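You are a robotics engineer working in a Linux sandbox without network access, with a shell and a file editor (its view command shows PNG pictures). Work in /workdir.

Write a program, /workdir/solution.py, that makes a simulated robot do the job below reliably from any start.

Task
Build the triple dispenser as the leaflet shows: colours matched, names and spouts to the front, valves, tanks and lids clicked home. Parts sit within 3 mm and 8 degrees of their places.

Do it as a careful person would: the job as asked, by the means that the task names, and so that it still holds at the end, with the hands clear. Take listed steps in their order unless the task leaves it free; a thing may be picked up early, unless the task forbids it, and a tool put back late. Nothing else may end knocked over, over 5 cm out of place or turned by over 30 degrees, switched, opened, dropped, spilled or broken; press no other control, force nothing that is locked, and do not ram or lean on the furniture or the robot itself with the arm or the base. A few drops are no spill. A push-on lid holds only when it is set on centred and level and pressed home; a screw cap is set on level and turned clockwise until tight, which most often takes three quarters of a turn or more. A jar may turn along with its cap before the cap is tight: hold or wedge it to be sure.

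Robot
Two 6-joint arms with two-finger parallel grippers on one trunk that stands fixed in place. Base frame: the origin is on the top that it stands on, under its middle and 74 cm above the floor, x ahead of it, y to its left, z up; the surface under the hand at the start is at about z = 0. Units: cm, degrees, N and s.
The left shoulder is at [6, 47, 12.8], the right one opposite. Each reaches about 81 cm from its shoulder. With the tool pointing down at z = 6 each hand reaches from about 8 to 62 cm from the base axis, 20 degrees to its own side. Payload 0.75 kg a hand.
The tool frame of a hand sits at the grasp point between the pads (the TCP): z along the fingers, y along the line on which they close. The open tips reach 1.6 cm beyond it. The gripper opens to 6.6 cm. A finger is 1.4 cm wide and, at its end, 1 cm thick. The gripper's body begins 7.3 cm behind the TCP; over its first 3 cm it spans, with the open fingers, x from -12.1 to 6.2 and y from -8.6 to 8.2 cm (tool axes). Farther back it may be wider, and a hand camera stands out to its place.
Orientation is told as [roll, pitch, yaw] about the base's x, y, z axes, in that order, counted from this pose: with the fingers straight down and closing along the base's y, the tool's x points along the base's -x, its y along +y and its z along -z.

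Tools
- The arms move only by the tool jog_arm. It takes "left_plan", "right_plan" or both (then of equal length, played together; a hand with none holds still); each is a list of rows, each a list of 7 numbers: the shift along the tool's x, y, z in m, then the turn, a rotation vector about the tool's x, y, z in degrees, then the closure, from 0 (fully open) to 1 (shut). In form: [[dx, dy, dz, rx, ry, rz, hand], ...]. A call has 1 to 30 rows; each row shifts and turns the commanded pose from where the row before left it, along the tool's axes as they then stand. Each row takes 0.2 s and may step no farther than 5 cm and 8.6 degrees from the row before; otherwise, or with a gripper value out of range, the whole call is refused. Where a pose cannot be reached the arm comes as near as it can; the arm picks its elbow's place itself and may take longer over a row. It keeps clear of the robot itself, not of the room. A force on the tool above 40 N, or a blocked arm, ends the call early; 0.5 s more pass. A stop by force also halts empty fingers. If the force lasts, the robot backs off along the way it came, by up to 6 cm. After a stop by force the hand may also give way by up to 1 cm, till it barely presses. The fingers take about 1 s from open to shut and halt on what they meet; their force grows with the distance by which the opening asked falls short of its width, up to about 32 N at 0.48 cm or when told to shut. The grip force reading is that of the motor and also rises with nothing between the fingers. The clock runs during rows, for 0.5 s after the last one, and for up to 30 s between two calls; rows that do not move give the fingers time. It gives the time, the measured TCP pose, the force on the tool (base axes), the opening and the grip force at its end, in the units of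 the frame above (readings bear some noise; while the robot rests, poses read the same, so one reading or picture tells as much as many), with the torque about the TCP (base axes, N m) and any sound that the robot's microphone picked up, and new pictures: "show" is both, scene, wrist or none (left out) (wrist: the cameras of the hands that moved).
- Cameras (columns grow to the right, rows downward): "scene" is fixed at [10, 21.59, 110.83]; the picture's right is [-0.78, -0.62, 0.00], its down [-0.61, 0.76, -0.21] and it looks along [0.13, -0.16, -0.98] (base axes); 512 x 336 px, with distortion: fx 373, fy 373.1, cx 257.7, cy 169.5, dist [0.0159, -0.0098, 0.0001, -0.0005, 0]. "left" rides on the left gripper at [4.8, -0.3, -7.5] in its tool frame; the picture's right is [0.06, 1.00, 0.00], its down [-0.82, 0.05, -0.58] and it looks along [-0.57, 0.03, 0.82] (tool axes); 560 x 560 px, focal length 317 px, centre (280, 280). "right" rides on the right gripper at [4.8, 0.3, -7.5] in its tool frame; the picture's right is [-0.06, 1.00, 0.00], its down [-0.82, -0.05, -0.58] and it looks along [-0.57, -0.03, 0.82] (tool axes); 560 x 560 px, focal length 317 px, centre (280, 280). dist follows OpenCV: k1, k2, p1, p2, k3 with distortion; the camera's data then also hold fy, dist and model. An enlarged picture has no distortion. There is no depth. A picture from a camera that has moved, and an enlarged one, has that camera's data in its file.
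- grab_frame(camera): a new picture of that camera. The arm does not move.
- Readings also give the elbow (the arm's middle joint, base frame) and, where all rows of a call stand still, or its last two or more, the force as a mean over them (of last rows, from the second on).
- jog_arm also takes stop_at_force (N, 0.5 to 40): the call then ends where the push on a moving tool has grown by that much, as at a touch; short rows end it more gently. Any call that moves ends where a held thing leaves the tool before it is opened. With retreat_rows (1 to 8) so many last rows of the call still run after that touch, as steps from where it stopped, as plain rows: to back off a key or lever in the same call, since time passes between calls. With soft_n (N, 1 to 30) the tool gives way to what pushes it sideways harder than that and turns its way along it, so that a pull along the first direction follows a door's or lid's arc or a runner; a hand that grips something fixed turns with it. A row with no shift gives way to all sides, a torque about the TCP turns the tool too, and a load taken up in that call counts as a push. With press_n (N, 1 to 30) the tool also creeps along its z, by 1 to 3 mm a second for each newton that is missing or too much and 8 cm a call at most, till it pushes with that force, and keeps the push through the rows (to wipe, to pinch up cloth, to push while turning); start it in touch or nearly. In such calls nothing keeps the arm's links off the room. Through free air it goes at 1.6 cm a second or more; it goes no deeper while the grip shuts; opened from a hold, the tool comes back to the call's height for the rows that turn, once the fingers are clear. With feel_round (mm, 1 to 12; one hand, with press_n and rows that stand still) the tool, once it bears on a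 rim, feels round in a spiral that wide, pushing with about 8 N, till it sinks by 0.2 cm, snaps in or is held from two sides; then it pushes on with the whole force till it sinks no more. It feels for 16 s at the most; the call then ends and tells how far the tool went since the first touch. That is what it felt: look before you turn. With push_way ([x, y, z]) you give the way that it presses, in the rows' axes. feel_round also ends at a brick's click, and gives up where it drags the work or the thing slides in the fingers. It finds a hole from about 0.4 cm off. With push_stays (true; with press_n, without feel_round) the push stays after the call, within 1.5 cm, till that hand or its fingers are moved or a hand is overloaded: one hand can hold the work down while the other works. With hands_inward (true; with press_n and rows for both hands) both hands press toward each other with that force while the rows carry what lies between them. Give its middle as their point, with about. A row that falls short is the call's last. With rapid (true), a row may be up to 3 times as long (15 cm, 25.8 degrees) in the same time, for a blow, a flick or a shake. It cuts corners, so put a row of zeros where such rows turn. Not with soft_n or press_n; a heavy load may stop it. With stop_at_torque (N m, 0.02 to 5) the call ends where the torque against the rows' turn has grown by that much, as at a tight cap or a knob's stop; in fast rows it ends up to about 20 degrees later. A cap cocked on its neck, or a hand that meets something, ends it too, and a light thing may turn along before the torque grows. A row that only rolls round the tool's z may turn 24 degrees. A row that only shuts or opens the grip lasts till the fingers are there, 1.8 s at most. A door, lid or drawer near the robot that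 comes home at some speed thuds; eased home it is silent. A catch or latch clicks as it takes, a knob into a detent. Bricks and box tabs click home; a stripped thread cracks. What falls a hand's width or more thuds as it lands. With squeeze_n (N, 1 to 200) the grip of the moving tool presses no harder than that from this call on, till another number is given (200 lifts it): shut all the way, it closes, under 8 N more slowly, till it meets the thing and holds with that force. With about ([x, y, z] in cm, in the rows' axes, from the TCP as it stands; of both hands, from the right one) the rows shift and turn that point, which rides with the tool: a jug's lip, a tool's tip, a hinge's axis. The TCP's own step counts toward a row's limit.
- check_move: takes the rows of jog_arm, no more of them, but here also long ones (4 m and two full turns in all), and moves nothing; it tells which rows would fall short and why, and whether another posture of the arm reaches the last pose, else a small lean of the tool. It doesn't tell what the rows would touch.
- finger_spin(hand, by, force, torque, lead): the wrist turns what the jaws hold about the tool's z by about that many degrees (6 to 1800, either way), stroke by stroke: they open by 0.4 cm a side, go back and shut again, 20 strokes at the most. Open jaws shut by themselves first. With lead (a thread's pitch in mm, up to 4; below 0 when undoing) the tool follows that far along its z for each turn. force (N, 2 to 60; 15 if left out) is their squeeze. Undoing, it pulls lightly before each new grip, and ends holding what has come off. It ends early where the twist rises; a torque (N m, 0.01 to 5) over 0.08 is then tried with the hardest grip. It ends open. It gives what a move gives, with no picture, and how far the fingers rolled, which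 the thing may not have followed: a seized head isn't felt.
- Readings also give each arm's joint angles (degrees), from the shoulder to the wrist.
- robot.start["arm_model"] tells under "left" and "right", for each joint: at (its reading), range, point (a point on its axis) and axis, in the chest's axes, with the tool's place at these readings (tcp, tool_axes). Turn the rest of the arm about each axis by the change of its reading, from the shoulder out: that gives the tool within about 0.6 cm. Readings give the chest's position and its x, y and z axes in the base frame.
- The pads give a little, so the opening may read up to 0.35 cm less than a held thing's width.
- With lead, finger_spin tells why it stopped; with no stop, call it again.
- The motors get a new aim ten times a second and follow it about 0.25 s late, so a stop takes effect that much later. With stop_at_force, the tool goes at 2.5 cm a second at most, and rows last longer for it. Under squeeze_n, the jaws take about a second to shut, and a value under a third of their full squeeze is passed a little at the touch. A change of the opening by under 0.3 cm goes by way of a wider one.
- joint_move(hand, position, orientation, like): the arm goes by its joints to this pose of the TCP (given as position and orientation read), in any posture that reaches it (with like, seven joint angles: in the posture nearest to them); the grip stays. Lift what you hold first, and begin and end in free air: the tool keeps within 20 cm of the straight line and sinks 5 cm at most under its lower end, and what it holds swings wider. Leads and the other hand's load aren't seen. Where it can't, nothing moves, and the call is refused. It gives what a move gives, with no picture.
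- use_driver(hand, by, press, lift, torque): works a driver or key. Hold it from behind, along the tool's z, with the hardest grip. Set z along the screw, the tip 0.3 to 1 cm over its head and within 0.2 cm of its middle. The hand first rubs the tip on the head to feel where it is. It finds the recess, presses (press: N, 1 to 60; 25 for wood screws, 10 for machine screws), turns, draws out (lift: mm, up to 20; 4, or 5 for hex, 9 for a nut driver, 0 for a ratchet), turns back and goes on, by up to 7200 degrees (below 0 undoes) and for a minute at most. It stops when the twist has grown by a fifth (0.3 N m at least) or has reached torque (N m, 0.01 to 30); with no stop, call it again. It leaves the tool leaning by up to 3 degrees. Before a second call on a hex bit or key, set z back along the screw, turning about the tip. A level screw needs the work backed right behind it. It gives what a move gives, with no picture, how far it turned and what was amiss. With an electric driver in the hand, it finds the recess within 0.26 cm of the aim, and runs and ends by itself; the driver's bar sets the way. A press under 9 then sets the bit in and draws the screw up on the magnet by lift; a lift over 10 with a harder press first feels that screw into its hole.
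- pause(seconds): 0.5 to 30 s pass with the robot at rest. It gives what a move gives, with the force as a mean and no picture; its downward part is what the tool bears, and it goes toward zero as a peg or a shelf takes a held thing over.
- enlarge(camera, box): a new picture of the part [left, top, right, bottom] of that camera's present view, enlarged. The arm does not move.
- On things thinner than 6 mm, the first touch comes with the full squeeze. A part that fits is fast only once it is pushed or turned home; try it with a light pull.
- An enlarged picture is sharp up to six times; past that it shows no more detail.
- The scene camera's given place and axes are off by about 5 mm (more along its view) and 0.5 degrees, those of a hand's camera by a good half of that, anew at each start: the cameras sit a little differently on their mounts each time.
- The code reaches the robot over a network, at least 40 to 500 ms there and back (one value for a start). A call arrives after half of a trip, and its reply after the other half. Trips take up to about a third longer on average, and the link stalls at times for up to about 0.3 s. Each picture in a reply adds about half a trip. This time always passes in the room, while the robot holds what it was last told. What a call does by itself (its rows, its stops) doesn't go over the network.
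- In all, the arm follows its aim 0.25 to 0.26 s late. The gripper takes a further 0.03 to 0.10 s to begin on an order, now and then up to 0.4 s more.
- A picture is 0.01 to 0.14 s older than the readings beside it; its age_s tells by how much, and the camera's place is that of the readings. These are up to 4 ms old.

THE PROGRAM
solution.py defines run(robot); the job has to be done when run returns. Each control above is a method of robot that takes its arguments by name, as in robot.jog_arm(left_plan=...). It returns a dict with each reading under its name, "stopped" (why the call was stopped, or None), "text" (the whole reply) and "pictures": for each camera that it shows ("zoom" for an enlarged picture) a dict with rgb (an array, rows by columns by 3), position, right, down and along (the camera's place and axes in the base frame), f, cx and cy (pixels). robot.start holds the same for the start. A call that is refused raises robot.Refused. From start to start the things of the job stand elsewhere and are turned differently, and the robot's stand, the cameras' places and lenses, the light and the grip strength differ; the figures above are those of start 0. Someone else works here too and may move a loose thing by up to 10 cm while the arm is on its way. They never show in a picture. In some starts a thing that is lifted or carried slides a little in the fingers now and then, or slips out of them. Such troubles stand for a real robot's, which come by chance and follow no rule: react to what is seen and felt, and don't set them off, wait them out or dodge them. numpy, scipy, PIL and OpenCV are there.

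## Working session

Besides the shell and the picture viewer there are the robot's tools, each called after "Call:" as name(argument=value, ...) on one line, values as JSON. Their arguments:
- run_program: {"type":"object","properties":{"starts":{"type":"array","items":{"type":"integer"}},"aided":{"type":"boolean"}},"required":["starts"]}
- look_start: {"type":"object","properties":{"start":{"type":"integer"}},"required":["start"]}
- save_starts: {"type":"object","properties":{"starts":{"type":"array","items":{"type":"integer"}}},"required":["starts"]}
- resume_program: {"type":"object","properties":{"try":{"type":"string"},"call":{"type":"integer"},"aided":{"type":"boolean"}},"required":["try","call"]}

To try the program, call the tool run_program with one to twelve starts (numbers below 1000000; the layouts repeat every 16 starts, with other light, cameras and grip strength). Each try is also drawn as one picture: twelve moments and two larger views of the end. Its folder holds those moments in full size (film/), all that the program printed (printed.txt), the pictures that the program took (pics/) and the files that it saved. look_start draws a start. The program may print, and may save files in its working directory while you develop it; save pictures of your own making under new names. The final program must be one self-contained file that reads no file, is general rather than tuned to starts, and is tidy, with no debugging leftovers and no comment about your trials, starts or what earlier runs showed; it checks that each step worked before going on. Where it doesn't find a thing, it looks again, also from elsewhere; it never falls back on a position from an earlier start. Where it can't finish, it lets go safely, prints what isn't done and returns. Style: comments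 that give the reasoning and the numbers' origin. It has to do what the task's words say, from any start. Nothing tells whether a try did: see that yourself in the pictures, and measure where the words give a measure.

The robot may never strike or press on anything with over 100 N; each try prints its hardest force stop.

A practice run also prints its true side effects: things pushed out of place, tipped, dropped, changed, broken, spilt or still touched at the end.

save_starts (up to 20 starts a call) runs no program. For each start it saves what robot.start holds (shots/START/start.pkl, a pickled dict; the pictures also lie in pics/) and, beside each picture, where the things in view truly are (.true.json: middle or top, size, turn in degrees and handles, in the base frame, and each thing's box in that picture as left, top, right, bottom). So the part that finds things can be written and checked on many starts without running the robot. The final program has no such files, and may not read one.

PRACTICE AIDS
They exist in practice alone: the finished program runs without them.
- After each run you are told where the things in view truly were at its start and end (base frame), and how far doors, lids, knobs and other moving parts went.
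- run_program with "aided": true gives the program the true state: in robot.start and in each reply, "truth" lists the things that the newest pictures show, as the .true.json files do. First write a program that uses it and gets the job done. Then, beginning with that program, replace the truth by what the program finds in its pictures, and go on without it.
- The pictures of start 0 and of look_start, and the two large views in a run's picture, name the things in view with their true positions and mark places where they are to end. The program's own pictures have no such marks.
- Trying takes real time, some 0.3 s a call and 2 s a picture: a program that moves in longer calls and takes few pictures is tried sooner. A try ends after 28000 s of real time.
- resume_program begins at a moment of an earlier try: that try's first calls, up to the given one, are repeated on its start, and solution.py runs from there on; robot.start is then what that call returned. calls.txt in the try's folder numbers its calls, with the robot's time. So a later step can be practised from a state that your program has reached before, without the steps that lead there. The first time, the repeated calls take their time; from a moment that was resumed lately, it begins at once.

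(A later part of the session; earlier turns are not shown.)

View /workdir/v/a.png

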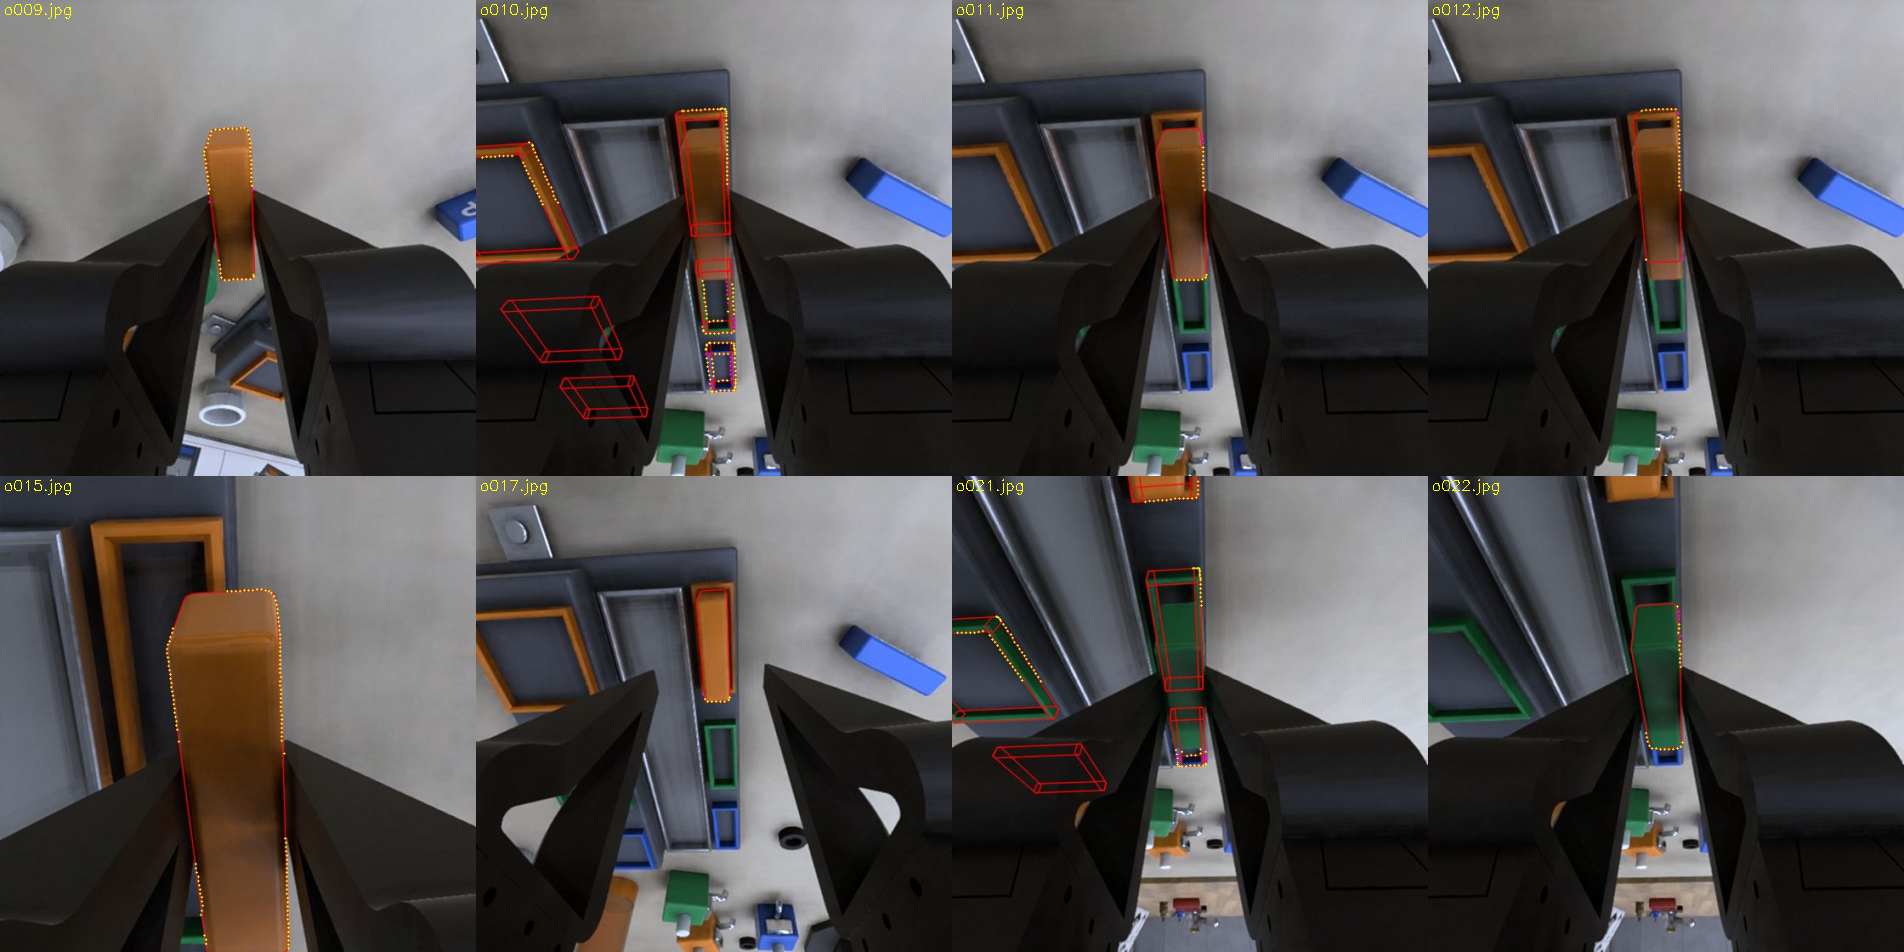

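```bash
cd /workdir && wc -l src/* dev/full.py && cat src/10_geom.py src/20_models.py
```

```text
   81 src/10_geom.py
  137 src/20_models.py
  223 src/30_vision.py
  278 src/40_arm.py
  246 src/50_eye.py
  220 src/60_plan.py
  194 src/70_scene.py
  193 src/80_job.py
  172 src/90_build.py
    9 src/99_run.py
   84 dev/full.py
 1837 total
import collections
import functools
import itertools

import cv2
import numpy as np
from scipy.spatial import ConvexHull
from scipy.spatial.transform import Rotation

# ---------------------------------------------------------------------------
# Geometry. Lengths are in cm, angles in degrees, poses are 4 x 4 matrices.
# A twist is a small change of pose: three shifts and a rotation vector.
# ---------------------------------------------------------------------------

norm = np.linalg.norm


def rot(vector):
    return cv2.Rodrigues(np.radians(np.asarray(vector, float)))[0]


def rotvec(pose):
    return Rotation.from_matrix(pose[:3, :3]).as_rotvec(degrees=True)


def frame(position=(0, 0, 0), rotation=np.eye(3)):
    pose = np.eye(4)
    pose[:3, :3], pose[:3, 3] = rotation, position
    return pose


def shift(x=0.0, y=0.0, z=0.0):
    return frame((x, y, z))


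def turn(x=0.0, y=0.0, z=0.0):
    return frame(rotation=rot((x, y, z)))


def inv(pose):
    return frame(-pose[:3, :3].T @ pose[:3, 3], pose[:3, :3].T)


def apply(pose, points):
    return np.asarray(points, float) @ pose[:3, :3].T + pose[:3, 3]


def twist(x):
    return frame(x[:3], rot(x[3:]))


def untwist(pose):
    return np.r_[pose[:3, 3], rotvec(pose)]


def adjoint(pose):
    """Carries a twist given in the axes of `pose` into the axes of its parent."""
    R, p = pose[:3, :3], pose[:3, 3]
    return np.block([[R, np.radians(np.cross(p, R.T).T)], [np.zeros((3, 3)), R]])


def spread(*sigmas):
    return np.diag(np.square(sigmas, dtype=float))


def wrap(angle):
    return (angle + 180.0) % 360.0 - 180.0


def heading(pose):
    return np.degrees(np.arctan2(pose[1, 0], pose[0, 0]))


def angle_between(a, b):
    return np.degrees(np.arctan2(norm(np.cross(a, b)), np.dot(a, b)))


def swing(a, b):
    """The smallest rotation that takes the direction a to the direction b."""
    axis = np.cross(a, b)
    return rot(axis / (norm(axis) + 1e-12) * angle_between(a, b))


# ---------------------------------------------------------------------------
# Shapes. Every thing is a list of convex solids, so that its outline in a
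# picture is the hull of the projected corners.
# ---------------------------------------------------------------------------

class Solid:
    """A convex solid. `colour` names what sets its outline off from the
    background (None: it only hides other things). A `hole` is an opening in a
    face of that colour."""

    def __init__(self, corners, colour=None, hole=False):
        self.corners, self.colour, self.hole = np.asarray(corners, float), colour, hole
        self.planes = np.unique(np.round(ConvexHull(self.corners).equations, 5), axis=0)


def box(xs, ys, zs, radius=0.0):
    """The corners of a box between these bounds, its edges rounded by `radius`."""
    bounds = np.array([xs, ys, zs], float)
    middle, half = bounds.mean(1), np.ptp(bounds, axis=1) / 2
    signs = np.array(list(itertools.product((-1, 1), repeat=3)))
    ways = np.r_[np.eye(3), (1 - np.eye(3)) / 2 ** 0.5] if radius else np.zeros((1, 3))
    return np.concatenate([middle + signs * (half - radius + radius * way) for way in ways])


def lathe(*rings, n=40):
    """The corners of a round body with these (radius, height) rings."""
    a = np.arange(n) * 2 * np.pi / n
    return np.concatenate([np.c_[r * np.cos(a), r * np.sin(a), np.full(n, z)] for r, z in rings])


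def both(half):
    return -half, half


# The dispenser's own axes start on the table under the middle valve socket,
# with x to its back and y to its left. Its sizes come from close pictures.
COLOURS = ("blue", "green", "orange")
PITCH = 8.5        # from column to column
FLOOR = 0.6        # height of the floor of a name plate's slot
DECK = 2.8         # height of the floor of a valve's socket
SLOT_X = -9.2      # the row of slots lies this far before the sockets
SLOT_RIM, SOCKET_RIM, WALL = 0.8, 0.62, 0.225      # the rims' heights and thickness


def socket(x, y, z, inner, height, colour):
    """A rectangular rim round an opening of these half sizes."""
    (a, b), zs = inner, (z, z + height)
    bars = [((x + s * a, x + s * (a + WALL)), (y - b - WALL, y + b + WALL)) for s in (-1, 1)]
    bars += [((x - a - WALL, x + a + WALL), (y + s * b, y + s * (b + WALL))) for s in (-1, 1)]
    return [Solid(box(xs, ys, zs), colour) for xs, ys in bars]


def base_solids(columns):
    solids = [Solid(box(both(2.9), both(12.5), (0, DECK - 0.02))), Solid(box((-10.8, 2.9), both(12.5), (0, FLOOR - 0.02)))]
    for colour, y in columns.items():
        solids += socket(0, y, DECK, (2.41, 2.41), SOCKET_RIM, colour)
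        solids += socket(SLOT_X, y, FLOOR, (0.82, 2.81), SLOT_RIM, colour)
    return solids


# A part's axes start in the middle of its underside, its front towards -x.
@functools.cache
def part_solids(kind, colour):
    if kind == "plate":
        return [Solid(box(both(0.7), both(2.7), (0, 2.4), 0.15), colour)]
    if kind == "valve":
        return [Solid(box(both(2.3), both(2.3), (0, 3.6), 0.2), colour),
                Solid(lathe((0.7, 3.6), (0.7, 5.08), (0.58, 5.2), n=20), "white"),
                Solid(box((-2.9, -2.3), both(1.5), (2.0, 3.3))),
                Solid(box((-4.9, -2.3), both(0.35), (0.5, 1.9)))]
    if kind == "seal":
        return [Solid(lathe((1.3, 0), (1.3, 0.9)), "black")]
    if kind == "tank":
        return [Solid(lathe((2.4, 0), (2.4, 8.0)), colour)]
    if kind == "strainer":
        return [Solid(lathe((2.35, 2.89), (2.24, 3.0)), "white"),
                Solid(lathe((1.89, 3.0), (1.89, 3.01)), "white", hole=True),
                Solid(lathe((2.34, 1.8), (2.34, 2.87))),
                Solid(lathe((1.85, 0), (2.1, 0.8), (2.1, 1.8)))]
    return [Solid(lathe((2.7, 0), (2.7, 2.25), (2.55, 2.4)), colour)]


def finger_solids(opening, margin=0.0):
    """Both fingers in the tool's axes, each a wedge with a bulge at its root.
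    A section is (half width, inner face, outer face, z); the wedge's last
    3 cm are exact enough to tell where a hand camera sits."""
    wedge = [(0.515, 0.12, 0.315, 2.06), (1.34, 0.25, 1.5, -1.5)]
    shank = [(1.34, 0.25, 1.5, -1.5), (2.2, 0.35, 2.5, -4.3), (2.1, 0.6, 2.9, -7.0)]
    bulge = [(2.1, 0.3, 2.1, -3.0), (3.0, 0.4, 2.7, -3.9), (3.1, 0.4, 3.0, -4.7), (2.6, 0.5, 3.0, -5.6)]
    solids = []
    for sections, colour in ((wedge, "black"), (shank, None), (bulge, None)):
        corners = np.array([(s * (x + margin), opening / 2 + y, z + margin)
                            for x, inner, outer, z in sections
                            for y in (inner - margin, outer + margin) for s in (-1, 1)])
        solids += [Solid(corners * (1, side, 1), colour) for side in (-1, 1)]
    return solids


def leaflet_solids():
    """An A3 sheet folded like a tent, with its axes in the middle of its lower edge."""
    return [Solid([(x, y, z) for x, z in ((0, 0), (15.2, 26.3), (16, 0)) for y in both(21)])]


def robot_solids():
    """The camera pole and the arms' feet."""
    solids = [Solid(lathe((6, 0), (6, 4), (3.5, 8), (3.5, 50), n=12))]
    for y in both(47):
        solids += [Solid(lathe(*rings, n=12) + (6, y, 0)) for rings in (((11.5, 0), (11.5, 1.5)), ((8, 0), (7, 18)))]
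    return solids


class Thing:
    """A part or a piece of the surroundings, and where it is."""

    def __init__(self, kind, colour, pose, solids=None):
        self.kind, self.colour, self.pose = kind, colour, pose
        self.solids = solids or part_solids(kind, colour)
        self.corners = np.concatenate([solid.corners for solid in self.solids])
        self.front_known = kind not in ("plate", "valve")
        self.evidence = 0.0                       # how surely it was seen
        self.failures = collections.Counter()     # of each (hand, tilt) that it was taken with
        self.relays = 0

    def __str__(self):
        return f"{self.colour} {self.kind}" if self.colour in COLOURS else self.kind

    def middle(self):
        corners = self.solids[0].corners
        return apply(self.pose, (corners.min(0) + corners.max(0)) / 2)

    def shift_to(self, pose):
        """Takes on a better pose, upright and with its front the way that it was known."""
        step = {"plate": 180, "valve": 90}.get(self.kind)
        change = (heading(pose) - heading(self.pose) + step / 2) % step - step / 2 if step else 0
        self.pose = shift(*pose[:3, 3]) @ turn(z=heading(self.pose) + change)
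```

```bash
cd /workdir && cat src/30_vision.py
```

```text
# ---------------------------------------------------------------------------
# Vision. A thing's pose is found by moving its model until the model's
# outline lies on the edges of the right colour in the picture.
# ---------------------------------------------------------------------------

def table_colour(pixels):
    """The commonest tint among the lighter pixels: that of the bare table."""
    pixels = pixels[pixels.sum(1) > 180] + 1.0
    tint = np.log(pixels[:, [0, 2]] / pixels[:, [1]])
    middle = np.median(tint, 0)
    for radius in (0.15, 0.08, 0.05, 0.05):
        distance = norm(tint - middle, axis=1)
        near = distance <= max(radius, distance.min())
        middle = np.median(tint[near], 0)
    return np.median(pixels[near], 0)


def likeness(pixels, colour):
    """How much pixels (divided by the table's colour) look like this colour:
    about 0 for the table and 1 for a solid part. Black and white are told by
    ratios of brightness, so that a shadow does not weaken their edges."""
    red, green, blue = np.moveaxis(pixels, -1, 0)
    mean = (red + green + blue) / 3
    if colour == "black":
        return -np.log(mean + 0.06) / 1.2
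    if colour == "white":
        return np.log(np.minimum(np.minimum(red, green), blue) + 0.15) / 0.45
    warm = (red - blue) * 0.707 / (mean + 0.08)
    leafy = (2 * green - red - blue) * 0.408 / (mean + 0.08)
    if colour == "orange":
        return np.clip(warm / 0.6, -0.05, 1.3)
    if colour == "green":
        return np.clip(leafy / 0.42, -0.05, 1.3)
    return np.clip((-warm - 0.1 - np.maximum(leafy, 0)) / 0.62, -0.05, 1.3)


class View:
    """One picture. Its methods take points and poses in the camera's axes."""

    def __init__(self, picture, white):
        self.image = (picture["rgb"] / white).astype(np.float32)
        self.size = np.array(self.image.shape[1::-1])
        self.f = picture["f"]
        self.centre = np.array([picture["cx"], picture["cy"]]) - 0.5

    def pixels(self, points):
        return self.centre + self.f * points[..., :2] / np.maximum(points[..., 2:], 0.3)

    def rays(self, pixels):
        return np.concatenate([(pixels - self.centre) / self.f, np.ones(pixels.shape[:-1] + (1,))], -1)

    def inside(self, pixels, border=4):
        return ((pixels > border) & (pixels < self.size - 1 - border)).all(-1)

    def sample(self, pixels):
        flat = pixels.reshape(len(pixels), -1, 2).astype(np.float32)
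        values = cv2.remap(self.image, flat[..., 0], flat[..., 1], cv2.INTER_LINEAR,
                           borderMode=cv2.BORDER_REPLICATE)
        return values.reshape(pixels.shape[:-1] + (3,))

    def cast(self, scene, pixels):
        """Which of the scene's (solid, pose) each pixel shows (-1: none), and at what depth."""
        rays, depth, which = self.rays(pixels), np.full(len(pixels), np.inf), np.full(len(pixels), -1)
        for index, (solid, pose) in enumerate(scene):
            corners = apply(pose, solid.corners)
            if corners[:, 2].max() < 0.3:
                continue
            hull = self.pixels(corners)
            near = np.flatnonzero(((pixels > hull.min(0)) & (pixels < hull.max(0))).all(1))
            if len(near):
                normals = solid.planes[:, :3] @ pose[:3, :3].T
                slope = rays[near] @ normals.T + 1e-12
                reach = (normals @ pose[:3, 3] - solid.planes[:, 3]) / slope
                enter = np.where(slope < 0, reach, 0).max(1)
                leave = np.where(slope > 0, reach, np.inf).min(1)
                hit = (enter < leave) & (enter < depth[near])
                depth[near[hit]], which[near[hit]] = enter[hit], index
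        return which, depth

    def mask(self, scene, grow=0):
        mask = np.zeros(self.image.shape[:2], np.uint8)
        for solid, pose in scene:
            corners = apply(pose, solid.corners)
            if corners[:, 2].min() > 0.3:
                hull = cv2.convexHull(np.round(self.pixels(corners) * 8).astype(np.int32))
                cv2.fillConvexPoly(mask, hull, 1, shift=3)
        return (cv2.dilate(mask, np.ones((2 * grow + 1,) * 2, np.uint8)) if grow else mask) > 0

    def align(self, solids, pose, others, reach):
        """Slides a model up to `reach` pixels to where its colours stand out
        most from what surrounds it. Gives the new pose and that contrast."""
        drawn = self.mask([(solid, pose) for solid in solids if solid.colour])
        if not drawn.any():
            return pose, 0.0
        x, y, width, height = cv2.boundingRect(drawn.astype(np.uint8))
        room = reach + 6
        window = np.s_[max(y - room, 0):y + height + room, max(x - room, 0):x + width + room]
        free, total = ~self.mask(others)[window], 0.0
        for colour in {solid.colour for solid in solids} - {None}:
            shape = self.mask([(solid, pose) for solid in solids if solid.colour == colour and not solid.hole])
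            shape = (shape & ~self.mask([(solid, pose) for solid in solids if solid.hole]))[window].astype(np.float32)
            pattern = shape - cv2.GaussianBlur(shape, (0, 0), 3)
            like = likeness(self.image[window], colour).clip(0, 1.3)
            detail = cv2.copyMakeBorder((like - cv2.GaussianBlur(like, (0, 0), 8)) * free, *[reach] * 4, cv2.BORDER_CONSTANT)
            total = total + cv2.matchTemplate(detail, pattern, cv2.TM_CCORR) / (np.abs(pattern).sum() + 30)
        _, contrast, _, place = cv2.minMaxLoc(total)
        middle = np.array([x + width / 2, y + height / 2])
        return frame(rotation=swing(self.rays(middle), self.rays(middle + place - reach))) @ pose, contrast

    def outline(self, solid, pose, step):
        """Points every `step` pixels round a solid's outline: in its own axes,
        in the picture, and the outward directions there."""
        corners = apply(pose, solid.corners)
        if corners[:, 2].min() < 1:
            return np.zeros((0, 3)), np.zeros((0, 2)), np.zeros((0, 2))
        flat = self.pixels(corners)
        a = cv2.convexHull(flat.astype(np.float32), returnPoints=False)[:, 0]
        b = np.roll(a, -1)
        sides = flat[b] - flat[a]
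        lengths = norm(sides, axis=1) + 1e-9
        ends = np.r_[0, np.cumsum(lengths)]
        along = np.arange(step / 2, ends[-1], step)
        k = np.searchsorted(ends, along) - 1
        a, b, share = a[k], b[k], ((along - ends[k]) / lengths[k])[:, None]
        pixels = flat[a] + share * sides[k]
        normals = sides[k, ::-1] * (1, -1) / lengths[k, None]
        normals *= np.sign(((pixels - flat.mean(0)) * normals).sum(1))[:, None]
        share = share * corners[a, 2:] / (share * corners[a, 2:] + (1 - share) * corners[b, 2:])
        return solid.corners[a] * (1 - share) + solid.corners[b] * share, pixels, normals

    def edges(self, pixels, normals, colour, reach):
        """Looks up to `reach` pixels along each normal for the step out of this
        colour. Gives the edge's offset, its strength and the brightness beyond."""
        steps = np.arange(-reach - 4, reach + 4.1, 0.5)
        sideways = np.array([-1.5, 0, 1.5])[:, None] * (normals[:, ::-1] * (1, -1))[:, None, None]
        line = self.sample(pixels[:, None, None] + steps[:, None, None] * normals[:, None, None] + sideways).mean(2)
        # A face seen at a glancing angle mirrors the room and keeps only a quarter
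        # of its colour. Levelling off the scale makes its outer edge the strongest.
        like = likeness(line, colour)
        total = np.cumsum(0.55 * np.tanh(like / 0.3) if colour in COLOURS else like, 1)
        k, rows = np.arange(8, len(steps) - 8), np.arange(len(pixels))
        strength = (total[:, k - 1] - total[:, k - 6] - total[:, k + 5] + total[:, k]) / 5
        best = np.argmax(np.minimum(strength, 0.4 + 0.3 * strength) * (1 - 0.5 * (steps[k] / reach) ** 2), 1)
        # The share of each pixel that has the inner colour places the edge to a fraction of a pixel.
        around = line[rows[:, None], k[best, None] + np.arange(-7, 8)]
        inner, outer = around[:, 1:4].mean(1), around[:, -4:-1].mean(1)
        contrast = inner - outer
        share = np.einsum("nkc,nc->nk", around[:, 3:-3] - outer[:, None], contrast)
        share = np.clip(share / ((contrast ** 2).sum(1, keepdims=True) + 1e-9), 0, 1)
        return steps[k[best]] + (share.sum(1) - 4.5) / 2, strength[rows, best], outer.mean(1)


class Fit:
    """A model fitted to a view.

    `pose` and `cov` say where the solids are expected in the camera's axes and
    how surely (as a twist in the solids' own axes); `others` are the (solid,
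    pose) that may hide them. Afterwards `pose` and `cov` include what the
    picture shows, `seen` counts the outline points that ought to be visible
    and `support` is the share of them that lie on an edge."""

    # Neighbouring edge points share their errors, so each counts as worse than it is.
    EDGE_SIGMA = 1.3
    WEAKEST_EDGE = 0.14

    def __init__(self, view, solids, pose, cov, others=(), reaches=(14, 8, 4, 3), step=5):
        self.view, self.solids, self.others, self.step = view, solids, list(others), step
        prior, change = np.linalg.inv(cov), np.zeros(6)
        self.pose, self.information = pose, np.zeros((6, 6))
        # An enlarged picture also enlarges what the model has wrong.
        scale = float(np.clip(view.f / 450, 1, 2))
        sigma = self.EDGE_SIGMA * scale
        for reach in np.round(np.multiply(reaches, scale)):
            points, targets, normals = self.measure(reach)
            for width in (reach, 0.6 * reach, 0.35 * reach, 0.35 * reach):
                error, slopes = self.errors(points, targets, normals)
                weights = 1 / (1 + (error / width) ** 2) ** 2 / max(sigma, 0.35 * reach) ** 2
                self.information = slopes.T @ (slopes * weights[:, None])
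                change -= np.linalg.solve(self.information + prior, slopes.T @ (weights * error) + prior @ change)
                self.pose = pose @ twist(change)
        self.on_edge = np.abs(self.errors(points, targets, normals)[0]) < sigma
        self.targets = targets
        self.cov = np.linalg.inv(self.information + prior)
        self.change = change
        self.surprise = float(np.sqrt(change @ prior @ change))
        self.hits = int(self.on_edge.sum())
        self.support = self.hits / max(self.seen, 1)

    def measure(self, reach):
        view = self.view
        drawn = [(k, s) for k, s in enumerate(self.solids) if s.colour]
        outlines = [view.outline(solid, self.pose, self.step) for _, solid in drawn]
        owner = np.concatenate([np.full(len(o[0]), k) for (k, _), o in zip(drawn, outlines)]).astype(int)
        points, pixels, normals = (np.concatenate(column) for column in zip(*outlines))
        scene = [(solid, self.pose) for solid in self.solids] + self.others
        colours = np.array([solid.colour or "" for solid, _ in scene] + [""])
        colour, hole = colours[owner], np.array([s.hole for s in self.solids])[owner]
        # A point counts if nothing lies before it, and its own colour does not go on beyond it.
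        own = len(self.solids)
        within = view.cast(scene, pixels - 0.7 * normals)[0]
        beyond, behind = view.cast(scene, pixels + 3 * normals)
        open_beyond = (colours[beyond] != colour) & ((beyond < own) | (behind > apply(self.pose, points)[:, 2] - 0.6))
        visible = (within < own) & (colours[within] == colour) & (hole | open_beyond) & view.inside(pixels)
        self.seen = int(visible.sum())
        normals = np.where(hole[:, None], -normals, normals)
        found, offsets = np.zeros(len(points), bool), np.zeros(len(points))
        for name in set(colour[visible]):
            k = np.flatnonzero(visible & (colour == name))
            offsets[k], strength, outside = view.edges(pixels[k], normals[k], name, reach)
            # Where black lies beyond, the edge is a finger's and not the thing's.
            found[k] = (strength > self.WEAKEST_EDGE) & (outside > 0.2)
        return points[found], (pixels + offsets[:, None] * normals)[found], normals[found]

    def errors(self, points, targets, normals):
        """The points' distances from their edges, and how these change with a twist."""
        seen = apply(self.pose, points)
        depth = np.maximum(seen[:, 2:], 0.3)
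        slope = np.c_[normals, -(normals * seen[:, :2]).sum(1, keepdims=True) / depth] * self.view.f / depth
        slope = slope @ self.pose[:3, :3]
        error = ((self.view.pixels(seen) - targets) * normals).sum(1)
        return error, np.c_[slope, np.radians(np.cross(points, slope))]
```

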